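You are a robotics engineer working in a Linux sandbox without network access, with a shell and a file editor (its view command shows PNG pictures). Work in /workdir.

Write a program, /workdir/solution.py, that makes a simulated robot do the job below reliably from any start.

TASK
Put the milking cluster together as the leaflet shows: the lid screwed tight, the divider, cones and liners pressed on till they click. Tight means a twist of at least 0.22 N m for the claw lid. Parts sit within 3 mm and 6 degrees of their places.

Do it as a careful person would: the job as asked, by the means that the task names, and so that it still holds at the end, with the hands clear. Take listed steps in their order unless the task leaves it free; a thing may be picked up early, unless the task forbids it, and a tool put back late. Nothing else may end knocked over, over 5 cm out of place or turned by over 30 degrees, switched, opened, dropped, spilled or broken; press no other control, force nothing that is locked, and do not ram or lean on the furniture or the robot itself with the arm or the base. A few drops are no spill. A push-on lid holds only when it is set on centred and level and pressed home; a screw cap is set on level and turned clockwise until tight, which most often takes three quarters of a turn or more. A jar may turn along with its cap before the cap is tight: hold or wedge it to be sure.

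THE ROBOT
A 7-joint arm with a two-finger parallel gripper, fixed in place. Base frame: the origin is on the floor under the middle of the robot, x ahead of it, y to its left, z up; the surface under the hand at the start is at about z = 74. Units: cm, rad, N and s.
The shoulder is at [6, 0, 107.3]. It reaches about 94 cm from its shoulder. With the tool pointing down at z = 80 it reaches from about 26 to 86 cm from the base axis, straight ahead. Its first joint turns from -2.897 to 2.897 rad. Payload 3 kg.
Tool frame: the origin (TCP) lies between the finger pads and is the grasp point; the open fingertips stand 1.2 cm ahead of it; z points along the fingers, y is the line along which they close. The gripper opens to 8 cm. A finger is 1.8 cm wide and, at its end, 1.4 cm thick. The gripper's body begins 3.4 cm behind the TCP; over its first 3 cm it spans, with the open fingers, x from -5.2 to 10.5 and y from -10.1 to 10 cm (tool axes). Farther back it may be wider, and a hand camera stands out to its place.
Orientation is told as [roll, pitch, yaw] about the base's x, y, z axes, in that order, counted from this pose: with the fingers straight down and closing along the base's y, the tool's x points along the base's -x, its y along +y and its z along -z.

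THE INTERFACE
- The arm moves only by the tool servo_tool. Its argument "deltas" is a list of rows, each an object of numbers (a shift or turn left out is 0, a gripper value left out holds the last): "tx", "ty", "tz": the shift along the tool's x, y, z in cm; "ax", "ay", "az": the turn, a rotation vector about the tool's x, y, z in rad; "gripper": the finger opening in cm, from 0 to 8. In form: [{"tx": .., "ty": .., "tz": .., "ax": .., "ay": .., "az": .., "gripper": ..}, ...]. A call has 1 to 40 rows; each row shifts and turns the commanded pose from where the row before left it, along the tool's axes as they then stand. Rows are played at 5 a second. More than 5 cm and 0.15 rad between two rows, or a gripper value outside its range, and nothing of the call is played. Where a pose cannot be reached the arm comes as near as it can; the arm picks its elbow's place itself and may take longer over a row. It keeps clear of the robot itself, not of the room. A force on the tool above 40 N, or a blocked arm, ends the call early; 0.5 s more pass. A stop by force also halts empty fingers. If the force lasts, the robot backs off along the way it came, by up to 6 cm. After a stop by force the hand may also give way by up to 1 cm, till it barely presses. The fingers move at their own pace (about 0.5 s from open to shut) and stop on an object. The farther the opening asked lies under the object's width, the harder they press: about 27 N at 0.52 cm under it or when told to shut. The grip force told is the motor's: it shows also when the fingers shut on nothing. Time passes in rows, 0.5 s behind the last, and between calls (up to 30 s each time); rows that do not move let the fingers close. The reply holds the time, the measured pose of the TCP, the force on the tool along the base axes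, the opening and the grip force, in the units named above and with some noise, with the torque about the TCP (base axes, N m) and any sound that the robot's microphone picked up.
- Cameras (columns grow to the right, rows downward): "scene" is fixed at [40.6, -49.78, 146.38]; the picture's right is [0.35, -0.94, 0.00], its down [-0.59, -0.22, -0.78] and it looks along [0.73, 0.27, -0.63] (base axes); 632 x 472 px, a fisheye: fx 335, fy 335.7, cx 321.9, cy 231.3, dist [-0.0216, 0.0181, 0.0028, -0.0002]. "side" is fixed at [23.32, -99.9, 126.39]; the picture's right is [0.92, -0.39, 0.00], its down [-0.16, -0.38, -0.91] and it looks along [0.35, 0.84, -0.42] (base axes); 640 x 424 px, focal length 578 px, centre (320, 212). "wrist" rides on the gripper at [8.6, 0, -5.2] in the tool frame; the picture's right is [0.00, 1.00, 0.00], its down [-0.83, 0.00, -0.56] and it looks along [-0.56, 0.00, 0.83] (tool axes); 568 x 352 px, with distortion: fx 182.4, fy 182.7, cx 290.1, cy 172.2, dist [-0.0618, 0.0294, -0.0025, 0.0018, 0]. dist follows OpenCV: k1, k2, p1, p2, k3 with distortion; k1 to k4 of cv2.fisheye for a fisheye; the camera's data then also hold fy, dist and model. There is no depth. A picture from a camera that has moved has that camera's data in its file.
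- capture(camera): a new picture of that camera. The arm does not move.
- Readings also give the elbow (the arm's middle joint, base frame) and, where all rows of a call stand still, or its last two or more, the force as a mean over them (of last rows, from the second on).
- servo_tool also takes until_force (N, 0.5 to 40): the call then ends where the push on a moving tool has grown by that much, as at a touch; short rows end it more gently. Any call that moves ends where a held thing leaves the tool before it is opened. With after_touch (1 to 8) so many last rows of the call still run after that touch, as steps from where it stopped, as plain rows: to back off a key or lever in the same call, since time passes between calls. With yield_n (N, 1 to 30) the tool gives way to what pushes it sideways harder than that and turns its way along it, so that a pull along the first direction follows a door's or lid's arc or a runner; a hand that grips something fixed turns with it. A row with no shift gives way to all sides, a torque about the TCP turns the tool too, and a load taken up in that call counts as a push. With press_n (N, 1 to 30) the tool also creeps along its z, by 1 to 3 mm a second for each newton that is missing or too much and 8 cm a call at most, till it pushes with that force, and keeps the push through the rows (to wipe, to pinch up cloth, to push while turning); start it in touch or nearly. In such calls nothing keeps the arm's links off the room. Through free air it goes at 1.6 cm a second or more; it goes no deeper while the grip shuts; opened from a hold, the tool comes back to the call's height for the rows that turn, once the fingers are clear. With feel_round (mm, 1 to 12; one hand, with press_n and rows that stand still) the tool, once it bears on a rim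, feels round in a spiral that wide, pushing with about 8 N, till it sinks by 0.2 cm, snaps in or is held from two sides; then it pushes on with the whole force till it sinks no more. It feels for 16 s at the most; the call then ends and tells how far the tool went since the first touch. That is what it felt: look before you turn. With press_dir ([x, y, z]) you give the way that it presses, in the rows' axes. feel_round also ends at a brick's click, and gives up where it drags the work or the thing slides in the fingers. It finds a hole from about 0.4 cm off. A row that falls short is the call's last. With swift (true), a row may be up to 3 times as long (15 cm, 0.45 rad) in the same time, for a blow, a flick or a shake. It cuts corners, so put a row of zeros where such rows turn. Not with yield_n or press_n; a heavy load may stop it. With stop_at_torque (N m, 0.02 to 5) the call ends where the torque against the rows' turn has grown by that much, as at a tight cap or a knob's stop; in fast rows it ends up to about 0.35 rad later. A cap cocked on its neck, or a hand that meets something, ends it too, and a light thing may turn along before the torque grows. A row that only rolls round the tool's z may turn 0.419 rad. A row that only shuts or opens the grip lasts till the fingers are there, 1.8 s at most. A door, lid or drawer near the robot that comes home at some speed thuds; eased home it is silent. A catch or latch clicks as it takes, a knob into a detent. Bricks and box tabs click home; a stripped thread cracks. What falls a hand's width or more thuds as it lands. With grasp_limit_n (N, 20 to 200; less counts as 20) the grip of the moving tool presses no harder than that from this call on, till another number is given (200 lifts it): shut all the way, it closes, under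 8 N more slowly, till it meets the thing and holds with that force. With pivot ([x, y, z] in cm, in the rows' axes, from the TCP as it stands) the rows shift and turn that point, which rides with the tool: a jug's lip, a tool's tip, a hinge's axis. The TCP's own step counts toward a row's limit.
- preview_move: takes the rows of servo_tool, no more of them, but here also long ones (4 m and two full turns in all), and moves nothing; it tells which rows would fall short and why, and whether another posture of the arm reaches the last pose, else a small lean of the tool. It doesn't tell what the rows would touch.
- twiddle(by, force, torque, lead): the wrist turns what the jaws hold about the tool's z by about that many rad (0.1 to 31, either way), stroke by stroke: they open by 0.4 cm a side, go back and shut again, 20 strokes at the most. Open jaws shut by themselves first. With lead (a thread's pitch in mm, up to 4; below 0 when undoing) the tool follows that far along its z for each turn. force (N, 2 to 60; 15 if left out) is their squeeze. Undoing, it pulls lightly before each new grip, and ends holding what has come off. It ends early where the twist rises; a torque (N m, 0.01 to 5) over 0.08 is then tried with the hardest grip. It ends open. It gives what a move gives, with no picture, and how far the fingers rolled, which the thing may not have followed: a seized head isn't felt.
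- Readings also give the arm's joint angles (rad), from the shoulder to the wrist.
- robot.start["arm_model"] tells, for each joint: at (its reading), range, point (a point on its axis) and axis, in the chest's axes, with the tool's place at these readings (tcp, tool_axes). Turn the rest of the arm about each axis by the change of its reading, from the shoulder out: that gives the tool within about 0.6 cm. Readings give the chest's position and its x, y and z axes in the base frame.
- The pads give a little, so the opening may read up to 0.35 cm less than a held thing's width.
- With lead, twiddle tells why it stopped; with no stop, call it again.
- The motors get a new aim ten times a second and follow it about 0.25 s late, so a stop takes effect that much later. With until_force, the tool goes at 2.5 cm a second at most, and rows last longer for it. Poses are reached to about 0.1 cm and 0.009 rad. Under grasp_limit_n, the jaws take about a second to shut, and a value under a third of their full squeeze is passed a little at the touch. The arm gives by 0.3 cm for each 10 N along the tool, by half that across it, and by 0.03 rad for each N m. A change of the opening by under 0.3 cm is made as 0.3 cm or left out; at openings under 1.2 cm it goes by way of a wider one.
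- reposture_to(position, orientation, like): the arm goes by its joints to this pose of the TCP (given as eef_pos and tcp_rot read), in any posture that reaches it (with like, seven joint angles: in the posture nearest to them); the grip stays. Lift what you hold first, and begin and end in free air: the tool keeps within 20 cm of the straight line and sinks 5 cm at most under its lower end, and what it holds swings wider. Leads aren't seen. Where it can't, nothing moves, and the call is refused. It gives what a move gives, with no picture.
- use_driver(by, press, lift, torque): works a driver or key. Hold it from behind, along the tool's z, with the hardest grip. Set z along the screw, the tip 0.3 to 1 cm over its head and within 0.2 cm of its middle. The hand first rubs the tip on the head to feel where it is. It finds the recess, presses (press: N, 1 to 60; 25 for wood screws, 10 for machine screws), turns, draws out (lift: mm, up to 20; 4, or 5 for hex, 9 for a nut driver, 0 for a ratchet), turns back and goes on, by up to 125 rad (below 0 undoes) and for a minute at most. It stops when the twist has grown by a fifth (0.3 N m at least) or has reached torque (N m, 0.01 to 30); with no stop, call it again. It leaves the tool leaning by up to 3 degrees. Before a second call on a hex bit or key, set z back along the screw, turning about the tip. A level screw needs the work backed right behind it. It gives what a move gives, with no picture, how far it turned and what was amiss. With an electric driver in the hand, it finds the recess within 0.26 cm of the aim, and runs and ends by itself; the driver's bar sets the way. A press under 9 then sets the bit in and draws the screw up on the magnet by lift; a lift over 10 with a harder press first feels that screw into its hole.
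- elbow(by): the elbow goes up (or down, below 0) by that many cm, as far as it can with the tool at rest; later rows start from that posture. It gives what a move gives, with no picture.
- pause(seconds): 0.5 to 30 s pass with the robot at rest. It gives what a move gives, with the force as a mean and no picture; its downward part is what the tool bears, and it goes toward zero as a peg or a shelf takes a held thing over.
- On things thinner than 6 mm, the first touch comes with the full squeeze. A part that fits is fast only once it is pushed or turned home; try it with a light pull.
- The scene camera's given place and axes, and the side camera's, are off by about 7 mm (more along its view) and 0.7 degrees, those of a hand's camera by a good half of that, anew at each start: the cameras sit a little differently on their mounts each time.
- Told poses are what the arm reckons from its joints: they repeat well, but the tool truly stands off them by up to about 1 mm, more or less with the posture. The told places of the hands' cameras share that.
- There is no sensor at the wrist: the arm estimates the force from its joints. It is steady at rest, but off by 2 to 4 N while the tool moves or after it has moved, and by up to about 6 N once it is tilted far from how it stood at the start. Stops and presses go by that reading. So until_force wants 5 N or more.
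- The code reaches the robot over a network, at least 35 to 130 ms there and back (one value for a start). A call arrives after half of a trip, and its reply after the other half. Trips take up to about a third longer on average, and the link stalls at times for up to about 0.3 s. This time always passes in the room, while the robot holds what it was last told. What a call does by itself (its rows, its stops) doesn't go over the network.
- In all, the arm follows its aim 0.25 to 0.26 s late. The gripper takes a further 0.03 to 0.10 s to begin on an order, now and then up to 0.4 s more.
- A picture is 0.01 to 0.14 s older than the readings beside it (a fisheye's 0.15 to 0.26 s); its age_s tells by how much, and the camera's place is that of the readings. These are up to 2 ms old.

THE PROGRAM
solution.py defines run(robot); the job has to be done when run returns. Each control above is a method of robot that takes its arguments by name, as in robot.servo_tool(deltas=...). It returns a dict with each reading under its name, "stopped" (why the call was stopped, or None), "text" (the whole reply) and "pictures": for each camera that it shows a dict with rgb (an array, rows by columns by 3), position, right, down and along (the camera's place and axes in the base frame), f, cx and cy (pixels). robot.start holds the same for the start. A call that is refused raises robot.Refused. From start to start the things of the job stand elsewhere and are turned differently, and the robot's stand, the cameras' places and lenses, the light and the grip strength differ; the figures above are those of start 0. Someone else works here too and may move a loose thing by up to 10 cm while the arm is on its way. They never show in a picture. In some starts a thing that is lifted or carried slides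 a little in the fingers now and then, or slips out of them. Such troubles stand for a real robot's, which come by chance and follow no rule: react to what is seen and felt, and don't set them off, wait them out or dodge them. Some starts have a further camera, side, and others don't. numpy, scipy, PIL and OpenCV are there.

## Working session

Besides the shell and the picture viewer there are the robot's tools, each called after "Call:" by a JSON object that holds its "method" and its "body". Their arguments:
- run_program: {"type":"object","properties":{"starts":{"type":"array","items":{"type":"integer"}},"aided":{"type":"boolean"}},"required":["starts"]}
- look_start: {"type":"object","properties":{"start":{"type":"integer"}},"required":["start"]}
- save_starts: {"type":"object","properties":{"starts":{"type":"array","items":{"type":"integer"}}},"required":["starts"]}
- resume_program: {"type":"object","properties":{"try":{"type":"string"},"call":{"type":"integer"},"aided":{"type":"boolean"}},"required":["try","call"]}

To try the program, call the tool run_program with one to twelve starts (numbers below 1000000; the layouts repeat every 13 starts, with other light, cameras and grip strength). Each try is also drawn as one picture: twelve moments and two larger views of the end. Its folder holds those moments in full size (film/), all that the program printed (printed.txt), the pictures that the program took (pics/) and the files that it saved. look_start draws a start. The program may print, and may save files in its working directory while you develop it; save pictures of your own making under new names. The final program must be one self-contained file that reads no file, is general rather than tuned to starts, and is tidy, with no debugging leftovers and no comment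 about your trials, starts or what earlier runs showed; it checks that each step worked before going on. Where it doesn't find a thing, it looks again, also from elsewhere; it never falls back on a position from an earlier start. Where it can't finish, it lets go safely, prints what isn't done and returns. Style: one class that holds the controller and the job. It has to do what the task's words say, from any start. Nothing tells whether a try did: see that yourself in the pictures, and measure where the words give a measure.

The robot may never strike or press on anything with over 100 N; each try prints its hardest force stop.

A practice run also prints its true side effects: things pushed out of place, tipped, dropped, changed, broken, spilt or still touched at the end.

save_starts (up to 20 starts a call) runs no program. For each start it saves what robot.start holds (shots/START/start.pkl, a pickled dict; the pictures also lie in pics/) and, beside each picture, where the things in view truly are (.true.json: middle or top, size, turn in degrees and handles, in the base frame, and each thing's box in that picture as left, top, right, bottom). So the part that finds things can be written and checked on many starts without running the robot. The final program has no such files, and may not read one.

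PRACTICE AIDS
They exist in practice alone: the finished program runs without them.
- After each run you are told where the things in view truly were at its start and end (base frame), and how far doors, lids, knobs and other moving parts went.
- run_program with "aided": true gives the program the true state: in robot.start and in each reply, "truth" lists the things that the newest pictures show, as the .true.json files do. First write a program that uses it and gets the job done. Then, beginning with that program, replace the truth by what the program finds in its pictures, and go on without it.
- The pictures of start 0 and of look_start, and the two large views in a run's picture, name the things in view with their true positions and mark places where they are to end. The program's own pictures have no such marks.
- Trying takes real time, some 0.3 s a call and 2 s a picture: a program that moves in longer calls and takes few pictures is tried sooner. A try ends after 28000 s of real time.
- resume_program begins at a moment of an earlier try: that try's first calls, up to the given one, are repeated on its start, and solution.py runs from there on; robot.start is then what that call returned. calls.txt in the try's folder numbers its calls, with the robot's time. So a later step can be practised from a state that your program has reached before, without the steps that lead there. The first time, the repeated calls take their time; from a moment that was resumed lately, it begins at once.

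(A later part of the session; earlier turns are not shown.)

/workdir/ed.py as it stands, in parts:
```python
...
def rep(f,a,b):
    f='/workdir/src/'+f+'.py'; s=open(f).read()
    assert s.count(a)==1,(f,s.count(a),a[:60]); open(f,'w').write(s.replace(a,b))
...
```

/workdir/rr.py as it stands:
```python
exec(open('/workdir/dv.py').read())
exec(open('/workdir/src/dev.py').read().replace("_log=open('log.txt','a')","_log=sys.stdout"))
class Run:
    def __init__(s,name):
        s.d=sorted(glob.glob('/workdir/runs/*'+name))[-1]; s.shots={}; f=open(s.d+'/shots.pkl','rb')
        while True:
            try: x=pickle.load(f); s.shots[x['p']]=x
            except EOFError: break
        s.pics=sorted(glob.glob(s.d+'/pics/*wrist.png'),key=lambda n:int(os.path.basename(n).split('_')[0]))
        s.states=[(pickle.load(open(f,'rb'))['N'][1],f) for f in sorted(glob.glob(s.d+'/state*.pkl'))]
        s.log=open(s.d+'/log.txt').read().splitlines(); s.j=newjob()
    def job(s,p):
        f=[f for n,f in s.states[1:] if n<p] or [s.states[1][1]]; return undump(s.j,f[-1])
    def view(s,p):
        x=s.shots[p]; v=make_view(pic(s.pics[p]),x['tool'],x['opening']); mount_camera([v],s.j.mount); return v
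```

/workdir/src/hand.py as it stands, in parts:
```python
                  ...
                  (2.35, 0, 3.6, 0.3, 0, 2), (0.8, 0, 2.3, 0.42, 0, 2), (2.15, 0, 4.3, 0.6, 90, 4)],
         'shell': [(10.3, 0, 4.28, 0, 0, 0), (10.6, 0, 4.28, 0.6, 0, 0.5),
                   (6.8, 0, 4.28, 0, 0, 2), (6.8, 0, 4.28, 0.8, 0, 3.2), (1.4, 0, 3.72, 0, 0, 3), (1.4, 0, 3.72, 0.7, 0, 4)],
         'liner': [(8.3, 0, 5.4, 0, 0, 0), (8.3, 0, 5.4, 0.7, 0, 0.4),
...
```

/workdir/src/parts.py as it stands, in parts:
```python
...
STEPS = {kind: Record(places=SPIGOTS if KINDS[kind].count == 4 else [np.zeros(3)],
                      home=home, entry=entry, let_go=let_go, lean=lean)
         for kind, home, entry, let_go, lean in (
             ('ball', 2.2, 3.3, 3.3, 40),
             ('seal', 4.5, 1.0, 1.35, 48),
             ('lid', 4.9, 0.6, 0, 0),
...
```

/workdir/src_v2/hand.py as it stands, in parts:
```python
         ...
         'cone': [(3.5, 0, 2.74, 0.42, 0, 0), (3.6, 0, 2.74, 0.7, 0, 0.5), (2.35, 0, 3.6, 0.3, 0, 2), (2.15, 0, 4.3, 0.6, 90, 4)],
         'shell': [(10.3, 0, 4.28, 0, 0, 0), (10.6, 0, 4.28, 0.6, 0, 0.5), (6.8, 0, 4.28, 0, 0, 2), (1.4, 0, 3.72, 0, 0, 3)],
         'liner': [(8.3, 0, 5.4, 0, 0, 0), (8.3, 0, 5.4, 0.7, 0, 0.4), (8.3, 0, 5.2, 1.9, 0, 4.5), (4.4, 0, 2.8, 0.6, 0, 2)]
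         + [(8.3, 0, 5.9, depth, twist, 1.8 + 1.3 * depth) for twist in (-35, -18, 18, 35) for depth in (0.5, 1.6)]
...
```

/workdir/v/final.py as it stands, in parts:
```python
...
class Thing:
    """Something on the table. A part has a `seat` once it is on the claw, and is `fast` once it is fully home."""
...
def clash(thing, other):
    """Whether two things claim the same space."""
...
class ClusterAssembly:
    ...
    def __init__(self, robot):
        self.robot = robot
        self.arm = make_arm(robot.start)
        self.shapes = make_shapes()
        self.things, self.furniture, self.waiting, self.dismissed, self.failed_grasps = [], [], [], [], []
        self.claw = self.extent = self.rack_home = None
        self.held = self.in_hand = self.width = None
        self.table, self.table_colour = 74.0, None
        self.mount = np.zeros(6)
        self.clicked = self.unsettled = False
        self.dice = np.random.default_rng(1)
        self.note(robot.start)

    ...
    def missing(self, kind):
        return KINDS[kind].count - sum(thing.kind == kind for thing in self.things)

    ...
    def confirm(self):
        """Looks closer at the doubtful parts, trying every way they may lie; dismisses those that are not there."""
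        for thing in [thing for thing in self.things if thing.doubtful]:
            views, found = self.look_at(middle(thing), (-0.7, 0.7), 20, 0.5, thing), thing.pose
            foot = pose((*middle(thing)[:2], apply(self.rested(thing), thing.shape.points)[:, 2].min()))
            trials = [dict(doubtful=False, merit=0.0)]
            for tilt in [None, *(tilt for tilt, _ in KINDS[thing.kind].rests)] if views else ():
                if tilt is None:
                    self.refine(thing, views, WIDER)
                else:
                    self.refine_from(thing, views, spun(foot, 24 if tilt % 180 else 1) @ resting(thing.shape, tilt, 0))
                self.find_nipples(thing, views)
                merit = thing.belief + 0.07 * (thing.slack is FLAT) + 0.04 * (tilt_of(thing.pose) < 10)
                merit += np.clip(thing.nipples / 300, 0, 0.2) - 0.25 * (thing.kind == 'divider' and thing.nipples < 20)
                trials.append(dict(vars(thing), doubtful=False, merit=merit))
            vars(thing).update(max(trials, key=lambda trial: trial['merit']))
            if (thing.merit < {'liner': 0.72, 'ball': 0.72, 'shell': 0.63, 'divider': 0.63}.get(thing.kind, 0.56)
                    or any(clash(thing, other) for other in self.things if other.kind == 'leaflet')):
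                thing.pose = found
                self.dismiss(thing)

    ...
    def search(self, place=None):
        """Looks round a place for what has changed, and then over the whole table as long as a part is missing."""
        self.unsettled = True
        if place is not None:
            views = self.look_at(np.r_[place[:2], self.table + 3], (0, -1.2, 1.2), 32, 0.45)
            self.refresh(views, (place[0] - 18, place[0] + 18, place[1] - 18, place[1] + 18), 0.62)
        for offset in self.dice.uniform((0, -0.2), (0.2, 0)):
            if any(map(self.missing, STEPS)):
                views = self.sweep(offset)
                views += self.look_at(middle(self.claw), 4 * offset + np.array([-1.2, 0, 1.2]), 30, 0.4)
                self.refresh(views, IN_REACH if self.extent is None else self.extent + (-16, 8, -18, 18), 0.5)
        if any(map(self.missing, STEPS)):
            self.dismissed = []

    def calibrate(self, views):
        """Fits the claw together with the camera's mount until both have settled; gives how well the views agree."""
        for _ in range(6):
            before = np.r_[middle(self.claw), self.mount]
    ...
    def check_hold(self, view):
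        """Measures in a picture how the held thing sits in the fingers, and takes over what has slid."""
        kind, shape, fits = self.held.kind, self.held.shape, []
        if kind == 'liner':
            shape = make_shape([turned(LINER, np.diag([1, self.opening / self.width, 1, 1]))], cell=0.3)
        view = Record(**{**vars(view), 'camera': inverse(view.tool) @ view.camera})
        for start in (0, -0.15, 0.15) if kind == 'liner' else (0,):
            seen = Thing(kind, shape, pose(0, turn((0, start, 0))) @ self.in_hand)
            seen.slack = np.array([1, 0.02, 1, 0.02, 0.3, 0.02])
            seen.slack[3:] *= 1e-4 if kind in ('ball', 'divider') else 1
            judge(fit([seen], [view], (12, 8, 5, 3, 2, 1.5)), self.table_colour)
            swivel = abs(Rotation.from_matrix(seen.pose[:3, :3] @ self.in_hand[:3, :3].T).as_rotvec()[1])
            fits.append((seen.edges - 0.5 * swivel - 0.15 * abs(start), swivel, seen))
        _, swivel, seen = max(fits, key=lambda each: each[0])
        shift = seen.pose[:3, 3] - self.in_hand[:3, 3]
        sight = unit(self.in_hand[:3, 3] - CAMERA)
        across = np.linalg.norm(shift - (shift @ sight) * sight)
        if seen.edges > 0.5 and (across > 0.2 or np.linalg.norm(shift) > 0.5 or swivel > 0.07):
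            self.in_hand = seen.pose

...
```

```bash
cd /workdir && python - <<'E'
from ed import *
rep('job4',"seen.slack[3:] *= 1e-4 if kind in ('ball', 'divider') else 1","seen.slack[3:] *= 1e-4 if kind in ('ball', 'seal', 'divider') else 1")
rep('job2',"""            if (thing.merit < {'liner': 0.72, 'ball': 0.72, 'shell': 0.63, 'divider': 0.63}.get(thing.kind, 0.56)
                    or any(clash(thing, other) for other in self.things if other.kind == 'leaflet')):
""","""            least = {'liner': 0.72, 'ball': 0.72, 'shell': 0.59, 'divider': 0.63}.get(thing.kind, 0.56) - self.leniency
            if thing.merit < least or any(clash(thing, other) for other in self.things if other.kind == 'leaflet'):
""")
rep('job2',"""        \"\"\"Looks round a place for what has changed, and then over the whole table as long as a part is missing.\"\"\"
""","""        \"\"\"Looks round a place for what has changed, and then over the whole table as long as a part is missing.

        Each sweep that is in vain makes a fainter likeness count as the missing part.\"\"\"
""")
rep('job2',"""self.extent + (-16, 8, -18, 18), 0.5)
        if any(map(self.missing, STEPS)):
            self.dismissed = []
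""","""self.extent + (-16, 8, -18, 18), 0.5)
                self.leniency = min(0.18, self.leniency + 0.06)
        if any(map(self.missing, STEPS)):
            self.dismissed = []
        else:
            self.leniency = 0.0
""")
rep('job',"self.mount = np.zeros(6)\n        self.clicked","self.mount, self.leniency = np.zeros(6), 0.0\n        self.clicked")
rep('hand',"""(10.6, 0, 4.28, 0.6, 0, 0.5),
                   (6.8, 0, 4.28, 0, 0, 2), (6.8, 0, 4.28, 0.8, 0, 3.2), (1.4""","""(10.6, 0, 4.28, 0.6, 0, 0.5), (6.8, 0, 4.28, 0, 0, 2),
                   (6.8, 0, 4.28, 0.8, 0, 3.2), (1.4""")
E
cat > t_seal.py <<'E'
exec(open('/workdir/rr.py').read())
import re
for name in sorted(glob.glob('/workdir/runs/04[05]_start*')):
    try: R=Run(os.path.basename(name))
    except Exception as e: continue
    for l in R.log:
        if 'hold seal' in l:
            p=int(re.search(r' p(\d+)',l).group(1)); j=R.job(p); x=R.shots[p]
            j.held=Thing('seal',j.shapes['seal'],np.eye(4)); j.in_hand=x['in_hand']; j.width=x['width']; j.opening=x['opening']; j.robot=None
            sys.stdout.write(name[-12:]+l[14:75]+'\n            '); j.check_hold(R.view(p))
E
./build.sh src/dev.py; python t_seal.py 2>&1 | cut -c1-150 | head -60
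```

```text
040_start107  hold seal e0.79 [-0.22 -0.    0.08] across 0.09 3.7 | true-
              hold seal e0.43 [-0.22 -0.    0.02] across 0.12 0.0 
040_start108  hold seal e0.62 [-0.12  0.    0.05] across 0.05 1.7 | true-
              hold seal e0.48 [-0.06  0.    0.06] across 0.03 0.0 
040_start109  hold seal e0.84 [-0.07  0.   -0.03] across 0.07 1.1 | true-
              hold seal e0.65 [-0.02  0.01 -0.05] across 0.05 0.0 
040_start110  hold seal e0.74 [-0.17 -0.    0.18] across 0.07 4.4 | true-
              hold seal e0.46 [-0.3  -0.    0.12] across 0.11 0.0 
040_start111  hold seal e0.69 [-0.01  0.   -0.05] across 0.05 1.6 | true-
              hold seal e0.62 [ 0.04  0.01 -0.03] across 0.01 0.0 
040_start112  hold seal e0.49 [ 0.19 -0.   -0.01] across 0.11 28.5 | true
              hold seal e0.55 [-0.09 -0.   -0.28] across 0.28 0.0 
  SLID
040_start113  hold seal e0.68 [-0.2  -0.    0.12] across 0.06 1.0 | true-
              hold seal e0.58 [-0.14  0.    0.11] across 0.05 0.0 
045_start124  hold seal e0.83 [-0.14  0.    0.04] across 0.06 0.9 
              hold seal e0.75 [-0.09  0.01  0.02] across 0.05 0.0 
045_start125  hold seal e0.53 [ 0.2  -0.01 -0.09] across 0.06 28.1 
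              hold seal e0.34 [-0.22 -0.01  0.26] across 0.13 0.0 
045_start125  hold seal e0.56 [-0.39 -0.   -0.05] across 0.28 18.7 
              hold seal e0.37 [-0.31  0.01  0.16] across 0.09 0.0 
045_start125  hold seal e0.57 [-0.11 -0.   -0.02] across 0.09 0.6 
              hold seal e0.59 [-0.06 -0.01 -0.05] across 0.08 0.0 
045_start126  hold seal e0.61 [-0.04 -0.01 -0.21] across 0.19 0.7 
              hold seal e0.48 [ 0.03  0.   -0.26] across 0.19 0.0 
045_start127  hold seal e0.54 [-0.15  0.    0.16] across 0.07 1.1 
              hold seal e0.46 [-0.1   0.    0.16] across 0.09 0.0 
045_start129  hold seal e0.69 [-0.   -0.    0.12] across 0.10 1.0 
              hold seal e0.47 [0.06 0.   0.08] across 0.10 0.0 
045_start130  hold seal e0.69 [-0.05  0.    0.07] across 0.04 0.8 
              hold seal e0.51 [0.01 0.01 0.03] across 0.04 0.0 
045_start132  hold seal e0.64 [-0.04 -0.    0.03] across 0.01 1.3 
              hold seal e0.57 [-0.01 -0.    0.04] across 0.03 0.0 
```

```bash
cd /workdir && python - <<'E'
from ed import *
rep('job4',"seen.slack[3:] *= 1e-4 if kind in ('ball', 'seal', 'divider') else 1","seen.slack[3:] *= 1e-4 if kind in ('ball', 'divider') else 1")
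rep('job4',"        if seen.edges > 0.5 and (across > 0.2 or","        plain = seen.edges > 0.5 + swivel * (kind == 'seal')\n        if plain and (across > 0.2 or")
E
./final.sh v/final.py && python lint.py v/final.py | grep -v shadow; awk 'length>120' v/final.py; wc -l v/final.py; cp -r src src_v6; ./build.sh src/dev.py; python t_seal.py 2>&1 | grep -c SLID; cat sm.sh
```

```text
unread fields {None}
1891 v/final.py
1
#!/bin/sh
# summary of dev runs
for r in runs/$1*; do echo == $r; grep -h "TROUBLE\|HEARD\|STOP\|FLIPPED\|Not done\|assembled\|Giving" $r/log.txt | cut -c1-${2:-130} | head -${3:-12}; done
python - "$1" <<'P'
import glob,re,sys
w=lambda a:(a+45)%90-45
for f in sorted(glob.glob('runs/%s*/log.txt'%sys.argv[1])):
    out=[]
    for l in open(f):
        if 'inspect divider' in l and 'yaw' in l:
            m=re.search(r' y(-?\d+) e([\d.]+).* n(-?\d+) .*yaw (-?\d+)',l); out.append('[%d/%d]'%(w(int(m[1])),w(int(m[4]))))
        elif 'pressed' in l and out and 'cone' not in ' '.join(out): out.append(' '.join(l.split()[3:6]))
        elif 'plan cone' in l and out and 'cone' not in out: out.append('cone')
    print(f[5:-8],' '.join(out[-12:]))
P
```

```bash
cd /workdir && cat src/kin.py src/shapes.py src/fit.py src/search.py
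```

```text
import numpy as np
import cv2
from types import SimpleNamespace as Record
from scipy import ndimage
from scipy.spatial.transform import Rotation

UP = np.array([0.0, 0.0, 1.0])
TOOL_DOWN = np.diag([-1.0, 1.0, -1.0])


def turn(vector):
    return Rotation.from_rotvec(vector).as_matrix()


def pose(position, rotation=np.eye(3)):
    out = np.eye(4)
    out[:3, :3], out[:3, 3] = rotation, position
    return out


def apply(frame, points):
    return np.asarray(points, float) @ frame[:3, :3].T + frame[:3, 3]


def inverse(frame):
    return pose(-frame[:3, :3].T @ frame[:3, 3], frame[:3, :3].T)


def unit(vector):
    return vector / (np.linalg.norm(vector, axis=-1, keepdims=True) + 1e-12)


def wrapped(angle, period=2 * np.pi):
    return (angle + period / 2) % period - period / 2


def forward(arm, joints):
    """Link frames (n, 8, 4, 4) for rows of joint angles; the last frame is the tool's."""
    joints = np.atleast_2d(joints)
    frames = np.empty((len(joints), 8, 4, 4))
    chain = np.eye(4)
    for i in range(7):
        angle = (joints[:, i] - arm.at[i])[:, None, None]
        cross = np.cross(np.eye(3), arm.axes[i])
        step = np.tile(np.eye(4), (len(joints), 1, 1))
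        step[:, :3, :3] += np.sin(angle) * cross + (1 - np.cos(angle)) * cross @ cross
        step[:, :3, 3] = arm.points[i] - step[:, :3, :3] @ arm.points[i]
        frames[:, i] = chain = chain @ step
    frames[:, 7] = chain @ arm.tool
    return frames


def solve_joints(arm, goals, seeds=None, rounds=40):
    """Damped least squares towards tool poses, with the elbow kept up; gives joints and who arrived."""
    joints = np.array(np.broadcast_to(natural_joints(arm, goals) if seeds is None else seeds, (len(goals), 7)))
    ease = np.array([1, 1, 0.25, 1, 1, 1, 1.0])
    centre = (arm.low[6] + arm.high[6]) / 2
    for count in range(rounds):
        frames = forward(arm, joints)
        tool = frames[:, 7]
        spin = Rotation.from_matrix(goals[:, :3, :3] @ tool[:, :3, :3].transpose(0, 2, 1)).as_rotvec()
        error = np.hstack([(goals[:, :3, 3] - tool[:, :3, 3]) / 30, spin])
        if np.abs(error).max(initial=0) < 1e-4:
            break
        axes = np.einsum('nkij,kj->nki', frames[:, :7, :3, :3], arm.axes)
        points = np.einsum('nkij,kj->nki', frames[:, :7, :3, :3], arm.points) + frames[:, :7, :3, 3]
        jacobian = np.concatenate([np.cross(axes, tool[:, None, :3, 3] - points) / 30, axes], 2)
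        jacobian = (jacobian * ease[:, None]).transpose(0, 2, 1)
        gram = jacobian @ jacobian.transpose(0, 2, 1) + 1e-3 * np.eye(6)
        step = ease * np.einsum('nik,ni->nk', jacobian, np.linalg.solve(gram, error[..., None])[..., 0])
        joints += step * np.minimum(1, 0.5 / (np.abs(step).max(1, keepdims=True) + 1e-9))
        roll = wrapped(joints[:, 6] - centre) + centre
        joints = np.clip(joints, arm.low, arm.high)
        if seeds is None and count < rounds / 2:
            joints[:, 6] = roll
    return joints, (np.abs(error).max(1) < 2e-3) & (np.abs(joints[:, 6] - centre) <= arm.high[6] - centre + 1e-6)


def make_arm(start):
    model, chest = start['arm_model'], np.array(start['chest position'])
    limits = np.array(model['range'])
    low, high = limits[:, 0] + 0.15, limits[:, 1] - 0.15
    low[3] = 0.56
    tool = Rotation.from_matrix(np.array(model['tool_axes']).T).as_matrix()
    return Record(at=np.array(model['at']), axes=unit(np.array(model['axis'])), low=low, high=high,
                  points=np.array(model['point']) + chest, tool=pose(np.array(model['tcp']) + chest, tool))


def natural_joints(arm, goals):
    """Elbow-up first guesses for tool poses."""
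    wrist = goals[:, :3, 3] - 20 * goals[:, :3, 2] - arm.points[0]
    bearing = np.arctan2(wrist[:, 1], wrist[:, 0])
    yaw = np.arctan2(goals[:, 1, 1] - goals[:, 0, 0], goals[:, 0, 1] + goals[:, 1, 0]) - np.pi / 2
    joints = np.tile([0, 0.6, 0, 1.8, 0, 0.8, 0], (len(goals), 1))
    joints[:, 0], joints[:, 6] = bearing, bearing - yaw
    return joints


# ---------------------------------------------------------------- shapes

def turned(profile, frame=np.eye(4), facets=24):
    """A solid of revolution; the (radius, height) profile runs up the outside and down the inside."""
    angles = np.arange(facets) * 2 * np.pi / facets
    return Record(profile=np.array(profile, float), frame=frame, half=None,
                  section=np.c_[np.cos(angles), np.sin(angles)])


def block(low, high, frame=np.eye(4)):
    half = (np.array(high, float) - low) / 2
    return Record(profile=np.array([(0, -half[2]), (1, -half[2]), (1, half[2]), (0, half[2])]),
                  frame=frame @ pose(low + half), half=half,
                  section=np.array([(1, 1), (-1, 1), (-1, -1), (1, -1)]) * half[:2])


def swing(start, end):
    """The shortest turn that takes one direction to another."""
    axis = np.cross(start, end)
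    size = np.linalg.norm(axis)
    return turn((axis / size if size > 1e-9 else np.array([1.0, 0, 0])) * np.arctan2(size, np.dot(start, end)))


def rod(start, end, radius):
    along = np.array(end, float) - start
    length = np.linalg.norm(along)
    return turned([(0, 0), (radius, 0), (radius, length), (0, length)], pose(start, swing(UP, along / length)), 12)


def piece_distance(piece, points):
    local = apply(np.linalg.inv(piece.frame), points)
    if piece.half is not None:
        over = np.abs(local) - piece.half
        return np.linalg.norm(np.maximum(over, 0), axis=-1) + np.minimum(over.max(-1), 0)
    r, z = np.hypot(local[..., 0], local[..., 1]), local[..., 2]
    nearest, inside = np.full(r.shape, np.inf), np.zeros(r.shape, bool)
    for (r0, z0), (r1, z1) in zip(piece.profile, np.roll(piece.profile, -1, 0)):
        if r0 or r1:
            share = np.clip(((r - r0) * (r1 - r0) + (z - z0) * (z1 - z0)) / ((r1 - r0) ** 2 + (z1 - z0) ** 2), 0, 1)
            nearest = np.minimum(nearest, np.hypot(r - r0 - share * (r1 - r0), z - z0 - share * (z1 - z0)))
            if z0 != z1:
                inside ^= ((z0 > z) != (z1 > z)) & (r < r0 + (z - z0) * (r1 - r0) / (z1 - z0))
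    return np.where(inside, -nearest, nearest)


def piece_edges(piece, spacing):
    """Points on the mesh's edges: place, direction, the two faces' normals, and whether it is a crease."""
    profile, section = piece.profile, piece.section
    corners = np.dstack([profile[:, :1] * section[:, 0], profile[:, :1] * section[:, 1],
                         profile[:, 1:] + 0 * section[:, 0]])
    corners = apply(piece.frame, corners)
    beside, above = np.roll(corners, -1, 1), np.roll(corners, -1, 0)
    normals = unit(np.cross(np.roll(beside, -1, 0) - corners, above - beside))
    rows = []
    for ends, others in ((beside, np.roll(normals, 1, 0)), (above, np.roll(normals, 1, 1))):
        for j, i in np.ndindex(corners.shape[:2]):
            along = ends[j, i] - corners[j, i]
            length, fold = np.linalg.norm(along), normals[j, i] @ others[j, i]
            if length > 1e-6 and abs(fold) < 0.9999 and normals[j, i].any():
                count = int(np.ceil(length / spacing))
                rows += [(*corners[j, i] + along * (k + 0.5) / count, *along / length,
                          *normals[j, i], *others[j, i], fold < 0.8) for k in range(count)]
    return np.array(rows)


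def make_shape(pieces, spacing=0.6, cell=0.2, drawn=None):
    """Edges for fitting to pictures and a grid of signed distances for sight lines and clearances."""
    round_ = pieces[0].half is None
    everything = [piece_edges(piece, 0.15 if round_ and k else spacing) for k, piece in enumerate(pieces)]
    low, high = np.vstack(everything)[:, :3].min(0), np.vstack(everything)[:, :3].max(0)
    origin = low - 6 * cell
    grid = np.indices(((high - low) / cell + 14).astype(int)).transpose(1, 2, 3, 0) * cell + origin
    field = np.min([piece_distance(piece, grid) for piece in pieces], 0).astype(np.float32)
    edges = np.vstack(everything[:drawn])
    return Record(field=field, origin=origin, cell=cell, middle=(low + high) / 2, low=low, high=high,
                  reach=np.linalg.norm(high - low) / 2, points=edges[:, :3], along=edges[:, 3:6],
                  left=edges[:, 6:9], right=edges[:, 9:12], crease=edges[:, 12] > 0, round=round_,
                  piece=np.concatenate([np.full(len(rows), k) for k, rows in enumerate(everything[:drawn])]))


def distance(shape, points):
    """Signed distance from points, given in the shape's frame, to its surface."""
    index = (points - shape.origin) / shape.cell
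    within = np.clip(index, 0, np.array(shape.field.shape) - 1)
    value = ndimage.map_coordinates(shape.field, within.reshape(-1, 3).T, order=1).reshape(points.shape[:-1])
    beyond = np.linalg.norm(index - within, axis=-1) * shape.cell
    return np.where(beyond > 0, np.sqrt(value ** 2 + beyond * (beyond + 10 * shape.cell)), value)


# ---------------------------------------------------------------- pictures

def make_view(picture, tool, opening):
    axes = Rotation.from_matrix(np.array([picture['right'], picture['down'], picture['along']]).T).as_matrix()
    rgb = np.asarray(picture['rgb'], np.float32)
    view = Record(told=pose(picture['position'], axes), tool=tool, rgb=rgb, tone=np.sqrt(rgb + 8),
                  focal=np.array([picture['f'], picture.get('fy', picture['f'])]),
                  centre=np.array([picture['cx'], picture['cy']]),
                  lens=np.r_[picture.get('dist', []), np.zeros(5)][:5], opening=opening)
    view.camera = view.told
    view.free = free_of_hand(view)
    return view


def project(view, points, camera=None):
    camera = view.camera if camera is None else camera
    local = (points - camera[:3, 3]) @ camera[:3, :3]
    depth = np.maximum(local[..., 2], 0.3 * np.abs(local[..., :2]).max(-1) + 1e-6)
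    x, y = local[..., 0] / depth, local[..., 1] / depth
    k1, k2, p1, p2, k3 = view.lens
    r2 = x * x + y * y
    gain = 1 + r2 * (k1 + r2 * (k2 + r2 * k3))
    bent = np.stack([x * gain + 2 * p1 * x * y + p2 * (r2 + 2 * x * x),
                     y * gain + p1 * (r2 + 2 * y * y) + 2 * p2 * x * y], -1)
    return bent * view.focal + view.centre


def free_of_hand(view):
    """1 where the picture is not covered by the hand itself."""
    height, width = view.rgb.shape[:2]
    free = np.ones((height, width), np.uint8)
    boxes = [((-3, 2.6), (y, y + 4), (-8, -3.5)) for y in range(-10, 10, 4)]
    gap = view.opening / 2
    for side in (-1, 1):
        boxes += [((-1.0, 1.0), (side * gap, side * (gap + 1.5)), (-1.0, 1.2)),
                  ((-1.0, 1.0), (side * (gap + 0.3), side * (gap + 2.1)), (-2.2, -1.0)),
                  ((-1.1, 1.1), (side * (gap + 0.3), side * (gap + 2.8)), (-4.0, -2.2))]
    for box in boxes:
        corners = np.array(np.meshgrid(*box)).reshape(3, -1).T
        pixels = project(view, apply(view.tool, corners)).round().astype(np.int32)
        cv2.fillConvexPoly(free, cv2.convexHull(pixels), 0)
    free[:2], free[:, :2], free[:, -2:], free[int(height * 0.87):] = 0, 0, 0, 0
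    return cv2.erode(free, np.ones((3, 3), np.uint8)).astype(np.float32)


def sample(image, pixels):
    flat = pixels.reshape(-1, 2).astype(np.float32)
    count = len(flat)
    padded = np.resize(flat, (count // 1024 + 1, 1024, 2)) if count else np.zeros((1, 1024, 2), np.float32)
    values = cv2.remap(image, padded, None, cv2.INTER_LINEAR, borderValue=0)
    return values.reshape(-1, *image.shape[2:])[:count].reshape(pixels.shape[:-1] + image.shape[2:])


def hidden(points, eye, things):
    """Which points are out of sight from the eye, behind any of the things."""
    covered = np.zeros(len(points), bool)
    lengths = np.linalg.norm(eye - points, axis=1)
    for thing in things:
        back = inverse(thing.pose)
        starts = apply(back, points)
        rays = (apply(back, eye) - starts) / lengths[:, None] + 1e-9
        walls = (np.array([thing.shape.low, thing.shape.high])[:, None] - starts) / rays
        first, last = np.maximum(walls.min(0).max(1), 0.25), np.minimum(walls.max(0).min(1), lengths)
        near = np.flatnonzero((last > first) & ~covered)
        if len(near):
            steps = np.linspace(first[near], last[near], int((last - first)[near].max() / thing.shape.cell / 1.3) + 3)
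            covered[near] = distance(thing.shape, starts[near] + steps[..., None] * rays[near]).min(0) < -0.05
    return covered


def outline(thing, view, others=(), only=True):
    """The thing's edge points that show in the view, with their pixels and outward normals."""
    shape = thing.shape
    eye = view.camera[:3, 3]
    sight = apply(inverse(thing.pose), eye) - shape.points
    left, right = (shape.left * sight).sum(1) > 0, (shape.right * sight).sum(1) > 0
    index = np.flatnonzero(((left != right) | (shape.crease & left & right)) & only)
    pixels = project(view, apply(thing.pose, shape.points[index]))
    index = index[sample(view.free, pixels) > 0.99]
    index = index[~hidden(apply(thing.pose, shape.points[index]), eye, [thing, *others])]
    points = shape.points[index]
    pixels, onward, outward = (project(view, apply(thing.pose, points + 0.02 * step))
                               for step in (0, shape.along[index], shape.left[index] + shape.right[index]))
    normals = unit((onward - pixels)[:, ::-1] * (1, -1))
    normals *= np.where((normals * (outward - pixels)).sum(1) < 0, -1, 1)[:, None]
    return Record(thing=thing, view=view, points=points, pixels=pixels, normals=normals,
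                  rim=(left != right)[index], nipple=(shape.piece[index] > 0) & shape.round)


def find_edges(line, reach):
    """Looks along each normal for the picture's edge; adds its place and how clear it is."""
    offsets = np.arange(-reach - 1.5, reach + 1.6, 0.5)
    across = line.pixels[:, None] + offsets[:, None] * line.normals[:, None]
    aside = 0.8 * line.normals[:, None, ::-1] * (1, -1)
    tones = sum(sample(line.view.tone, across + k * aside) for k in (-1, 0, 1)) / 3
    slope = np.linalg.norm(tones[:, 2:] - tones[:, :-2], axis=-1)
    peak = (slope[:, 1:-1] >= slope[:, :-2]) & (slope[:, 1:-1] >= slope[:, 2:])
    merit = peak * np.minimum(slope[:, 1:-1], 1.5 + 0.2 * slope[:, 1:-1]) * np.exp(-(offsets[2:-2] / reach) ** 2)
    best, each = merit.argmax(1), np.arange(len(merit))
    before, top, after = (slope[each, best + k] for k in range(3))
    shift = offsets[best + 2] + 0.25 * np.clip((before - after) / np.minimum(before - 2 * top + after, -1e-6), -1, 1)
    line.found, line.shift = line.pixels + shift[:, None] * line.normals, shift
    usable = (merit[each, best] > 0) & (sample(line.view.free, line.found) > 0.99)
    line.clear = np.clip((top - 0.3) / 0.9, 0, 1) * usable
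    return line


def nudged(frame, change, about=np.zeros(3)):
    """A frame shifted and turned by a small change, both in the outer axes, about a point of its own."""
    rotation = turn(change[3:]) @ frame[:3, :3]
    return pose(apply(frame, about) + change[:3] - rotation @ about, rotation)


def edge_rows(line):
    """Misfits of a line's points, and their derivatives by a nudge of the thing and by one of the camera."""
    thing, view = line.thing, line.view
    world = apply(thing.pose, line.points)
    pixels = project(view, world)
    slope = np.stack([((project(view, world + 0.01 * axis) - pixels) * line.normals).sum(1) / 0.01
                      for axis in np.eye(3)], 1)
    by_thing = np.hstack([slope, np.cross(world - apply(thing.pose, thing.shape.middle), slope)])
    if thing.shape.round:
        by_thing[:, 3:] -= np.outer(by_thing[:, 3:] @ thing.pose[:3, 2] * ~line.nipple, thing.pose[:3, 2])
    axes = view.told[:3, :3]
    by_camera = -np.hstack([slope @ axes, np.cross(world - view.camera[:3, 3], slope) @ axes])
    return ((pixels - line.found) * line.normals).sum(1), by_thing, by_camera


def mount_camera(views, mount):
    for view in views:
        view.camera = view.told @ pose(mount[:3], turn(mount[3:]))


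def fit(things, views, reaches=(5, 3, 2, 1.5), others=(), mount=None):
    """Moves the things (and the camera's mount, if given) until their edges lie on the pictures' edges.

    Each thing's `slack` tells how far each of its six freedoms may be expected to move."""
    size = 6 * len(things) + 6
    moved = np.zeros(size)
    stiffness = np.r_[np.concatenate([thing.slack for thing in things]), [0.5] * 3, [0.01] * 3] ** -2.0
    if mount is None:
        stiffness[-6:] = 1e12
    else:
        moved[-6:] = mount
    for reach in reaches:
        lines = [(k, find_edges(outline(thing, view, [o for o in (*things, *others) if o is not thing]), reach))
                 for k, thing in enumerate(things) for view in views]
        for _ in range(3):
            normal, pull = np.diag(stiffness), -stiffness * moved
            for k, line in lines:
                misfit, by_thing, by_camera = edge_rows(line)
                weight = line.clear * np.where(line.rim, 1, 0.6) / (1 + (misfit / (0.3 * reach)) ** 2)
                rows = np.hstack([by_thing, by_camera])
                place = np.r_[6 * k:6 * k + 6, size - 6:size]
                normal[np.ix_(place, place)] += rows.T @ (rows * weight[:, None])
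                pull[place] -= rows.T @ (weight * misfit)
            step = np.linalg.solve(normal, pull)
            moved += step
            for k, thing in enumerate(things):
                thing.pose = nudged(thing.pose, step[6 * k:6 * k + 6], thing.shape.middle)
            if mount is not None:
                mount[:] = moved[-6:]
                mount_camera(views, mount)
    return [line for _, line in lines]


# ---------------------------------------------------------------- finding things

# How far a fit may shift and turn a thing, and over how many pixels it looks for edges, round by round.
FLAT = np.array([1, 1, 1e-4, 1e-5, 1e-5, 0.3])
LOOSE = np.array([1, 1, 1, 0.3, 0.3, 0.3])
ROUND = np.array([1, 1, 1, 1e-5, 1e-5, 1e-5])
LEVEL = np.array([1, 1, 1e-4, 1e-5, 1e-5, 1e-5])
WIDE = (8, 6, 4, 3, 2, 1.5)
WIDER = (10, 6, 4, 3, 2, 1.5)
IN_REACH = (30, 108, -76, 76)


def table_colour(views, height):
    grid = np.stack(np.meshgrid(np.arange(42, 90, 2), np.arange(-45, 45, 2), height), -1).reshape(-1, 3)
    pixels = [project(view, grid) for view in views]
    colours = [sample(view.rgb, at)[sample(view.free, at) > 0.99] for view, at in zip(views, pixels)]
    return np.median(np.vstack(colours), 0)


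def colour_share(rgb, colour, table):
    """How well each pixel has the named colour, judged against the table top's."""
    tones = np.log((rgb + 12) / (table + 12))
    light, red, blue = tones[..., 1], tones[..., 0] - tones[..., 1], tones[..., 2] - tones[..., 1]
    cool = blue - red
    margins = {'amber': (-0.3 - blue, 0.06 - red - 0.6 * blue),
               'orange': (-0.2 - blue, red + 0.6 * blue + 0.05),
               'red': (red + 0.45 * blue - 0.1, blue + 0.15),
               'blue': (cool - 0.66,),
               'slate': (cool - 0.41, 0.68 - cool),
               'pale': (cool - 0.13, 0.45 - cool, (light + 0.4) / 3),
               'dark': (-0.15 - light / 3, 0.43 - cool, np.maximum(cool - 0.1, -0.4 - light / 3))}
    return np.clip(0.5 + np.min(margins[colour], 0) / 0.08, 0, 1).astype(np.float32)


def edge_directions(image, faint):
    """Edges as doubled-angle vectors, of length near 1 where they are clear."""
    along, across = (np.atleast_3d(cv2.Sobel(image, cv2.CV_32F, *order)) / 8 for order in ((1, 0), (0, 1)))
    vectors = np.dstack([(along ** 2 - across ** 2).sum(2), 2 * (along * across).sum(2)])
    return vectors / ((along ** 2 + across ** 2).sum(2, keepdims=True) + faint ** 2)


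def plane_evidence(views, grid, colour, table):
    """The colour and the edges that the views agree on in a level grid of points."""
    total, count = np.zeros(grid.shape[:2] + (3,), np.float32), np.full(grid.shape[:2], 0.1, np.float32)
    for view in views:
        pixels = project(view, grid)
        sight = view.camera[:3, 3] - grid
        weight = cv2.erode(sample(view.free, pixels), None) * np.maximum(unit(sight)[..., 2], 0) ** 3
        total[..., 1:] += weight[..., None] * edge_directions(sample(cv2.blur(view.tone, (2, 2)), pixels), 0.35)
        if colour:
            total[..., 0] += weight * sample(colour_share(view.rgb, colour, table), pixels)
        count += weight
    return total / count[..., None]


def resting(shape, tilt, heading):
    """The shape's pose when it rests so, with its middle over the origin."""
    rotation = turn(UP * heading) @ turn((0, np.radians(tilt), 0))
    centre = UP * shape.middle[2] @ rotation.T
    return pose((-centre[0], -centre[1], -(shape.points @ rotation[2]).min()), rotation)


def section_kernel(shape, rest, height, cell, solid):
    """What plane_evidence should look like round a thing that rests so."""
    steps = np.arange(-int(shape.reach / cell) - 4, int(shape.reach / cell) + 5) * cell
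    plane = np.stack(np.broadcast_arrays(steps[:, None], steps[None], height), -1)
    inside = distance(shape, apply(inverse(rest), plane)) < 0.08
    filled = ndimage.binary_fill_holes(inside) if solid else inside
    around = ndimage.binary_dilation(filled, iterations=3) & ~ndimage.binary_dilation(filled)
    edges = edge_directions(cv2.GaussianBlur(inside.astype(np.float32), None, 0.8), 0.2)
    return np.dstack([filled / filled.sum() - 0.6 * around / around.sum(),
                      edges / np.linalg.norm(edges, axis=2).sum()]).astype(np.float32)


def proposals(kind, shape, rests, views, area, floors, table, cell=0.4):
    """Likely poses of such a thing within the area (x0, x1, y0, y1), the best first."""
    xs, ys = np.arange(area[0], area[1], cell), np.arange(area[2], area[3], cell)
    found = []
    for tilt, height in rests:
        count = KINDS[kind].headings if tilt % 180 == 0 else 24
        colour = 'pale' if (kind, tilt) == ('shell', -90) else KINDS[kind].colour
        poses = [resting(shape, tilt, 2 * np.pi * k / count) for k in range(count)]
        kernels = [section_kernel(shape, rest, height, cell, kind != 'seal') for rest in poses]
        for floor in floors:
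            grid = np.stack(np.broadcast_arrays(xs[:, None], ys[None], floor + height), -1)
            layers = cv2.split(plane_evidence(views, grid, colour, table))
            scores = np.array([sum(cv2.filter2D(layer, -1, kernel[..., k], borderType=cv2.BORDER_CONSTANT)
                                   for k, layer in enumerate(layers)) for kernel in kernels])
            best = scores.max(0)
            for i, j in np.argwhere((best == ndimage.maximum_filter(best, 7)) & (best > 0.15)):
                found.append((best[i, j], pose((xs[i], ys[j], floor)) @ poses[scores[:, i, j].argmax()]))
    return sorted(found, key=lambda entry: -entry[0])


class Thing:
    """Something on the table. A part has a `seat` once it is on the claw, and is `fast` once it is fully home."""

    def __init__(self, kind, shape, where, seat=None):
        self.kind, self.shape, self.pose, self.seat, self.fast = kind, shape, where, seat, False
        self.slack, self.doubtful, self.checked = LOOSE, False, False
        self.edges = self.tint = self.belief = self.merit = self.nipples = 0.0
        self.moves = self.failures = self.presses = 0


def middle(thing):
    return apply(thing.pose, UP * thing.shape.middle[2])


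def flipped(thing):
    return thing.pose @ pose(2 * UP * thing.shape.middle[2], turn((np.pi, 0, 0)))


def tilt_of(frame):
    return np.degrees(np.arccos(np.clip(frame[2, 2], -1, 1)))


def yaw_of(frame):
    return np.arctan2(frame[1, 0] - frame[0, 1], frame[0, 0] + frame[1, 1])


def clash(thing, other):
    """Whether two things claim the same space."""
    apart = np.linalg.norm(middle(thing) - middle(other))
    if apart > thing.shape.reach + other.shape.reach:
        return False
    depths = (distance(a.shape, apply(inverse(a.pose) @ b.pose, np.vstack([b.shape.points[::3], b.shape.middle]))).min()
              for a, b in ((thing, other), (other, thing)))
    return (thing.kind == other.kind and apart < 1.8) or min(depths) < -0.8


def judge(lines, table):
    """Notes in the thing how well its fitted outlines lie on edges and enclose the right colour, from 0 to 1."""
    thing = lines[0].thing
    points = np.vstack([line.points for line in lines])
    rim = np.concatenate([line.rim & ~line.nipple for line in lines])
    agree = np.concatenate([np.minimum(2 * line.clear, 1) * (np.abs(edge_rows(line)[0]) < 0.9) for line in lines])
    thing.edges = agree[rim].sum() / (rim.sum() + (150 if thing.kind in FIXTURES else 4))
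    if thing.kind == 'shell':  # seen from above, its sides mirror the table and only the bore stands out
        bore = (points[:, 2] > 11.7) & (np.hypot(points[:, 0], points[:, 1]) < 1.9)
        thing.edges = max(thing.edges, (thing.edges + agree[bore].sum() / (bore.sum() + 2)) / 2)
    thing.tint = thing.edges
    if rim.any() and thing.kind not in (*FIXTURES, 'shell'):
        depth = 0.6 if thing.kind == 'seal' else 2
        inside = np.concatenate([sample(line.view.rgb, line.pixels - depth * line.normals)[line.rim & ~line.nipple]
                                 for line in lines])
        thing.tint = colour_share(inside, KINDS[thing.kind].colour, table).sum() / (len(inside) + 1)
    thing.belief = np.sqrt(thing.edges * thing.tint)
    return thing.belief


def in_sight(thing):
    """Whether a thing that was expected in a close view is there, in spite of shade and glare."""
    return thing.edges > (0.2 if thing.kind == 'divider' or thing.tint > 0.5 else 0.38) and thing.tint > 0.12


def sits_on(thing, seat):
    """Whether a part is over its seat and about level, however high."""
    aside = np.linalg.norm((middle(thing) - seat[:3, 3])[:2])
    return aside < 0.7 and tilt_of(thing.pose) < (25 if thing.kind == 'seal' else 12)


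def twist_of(thing):
    """By how much a part with nipples is turned from how it should sit."""
    return wrapped(yaw_of(inverse(thing.seat) @ thing.pose), NIPPLES[thing.kind])


def turn_to_nipples(thing, views, others):
    """Turns a thing about its axis to where its nipples show best; gives how clearly they show there."""
    start, marks = thing.pose, []
    poses = [start @ pose(0, turn(UP * angle)) for angle in np.arange(0, NIPPLES[thing.kind], 0.07)]
    for thing.pose in poses:
        lines = [find_edges(outline(thing, view, others, thing.shape.piece > 0), 2) for view in views]
        marks.append(sum((line.clear * np.exp(-(line.shift / 1.3) ** 2) - 0.25)[line.rim].sum() for line in lines))
    thing.pose = poses[np.argmax(marks)]
    return max(marks)
```

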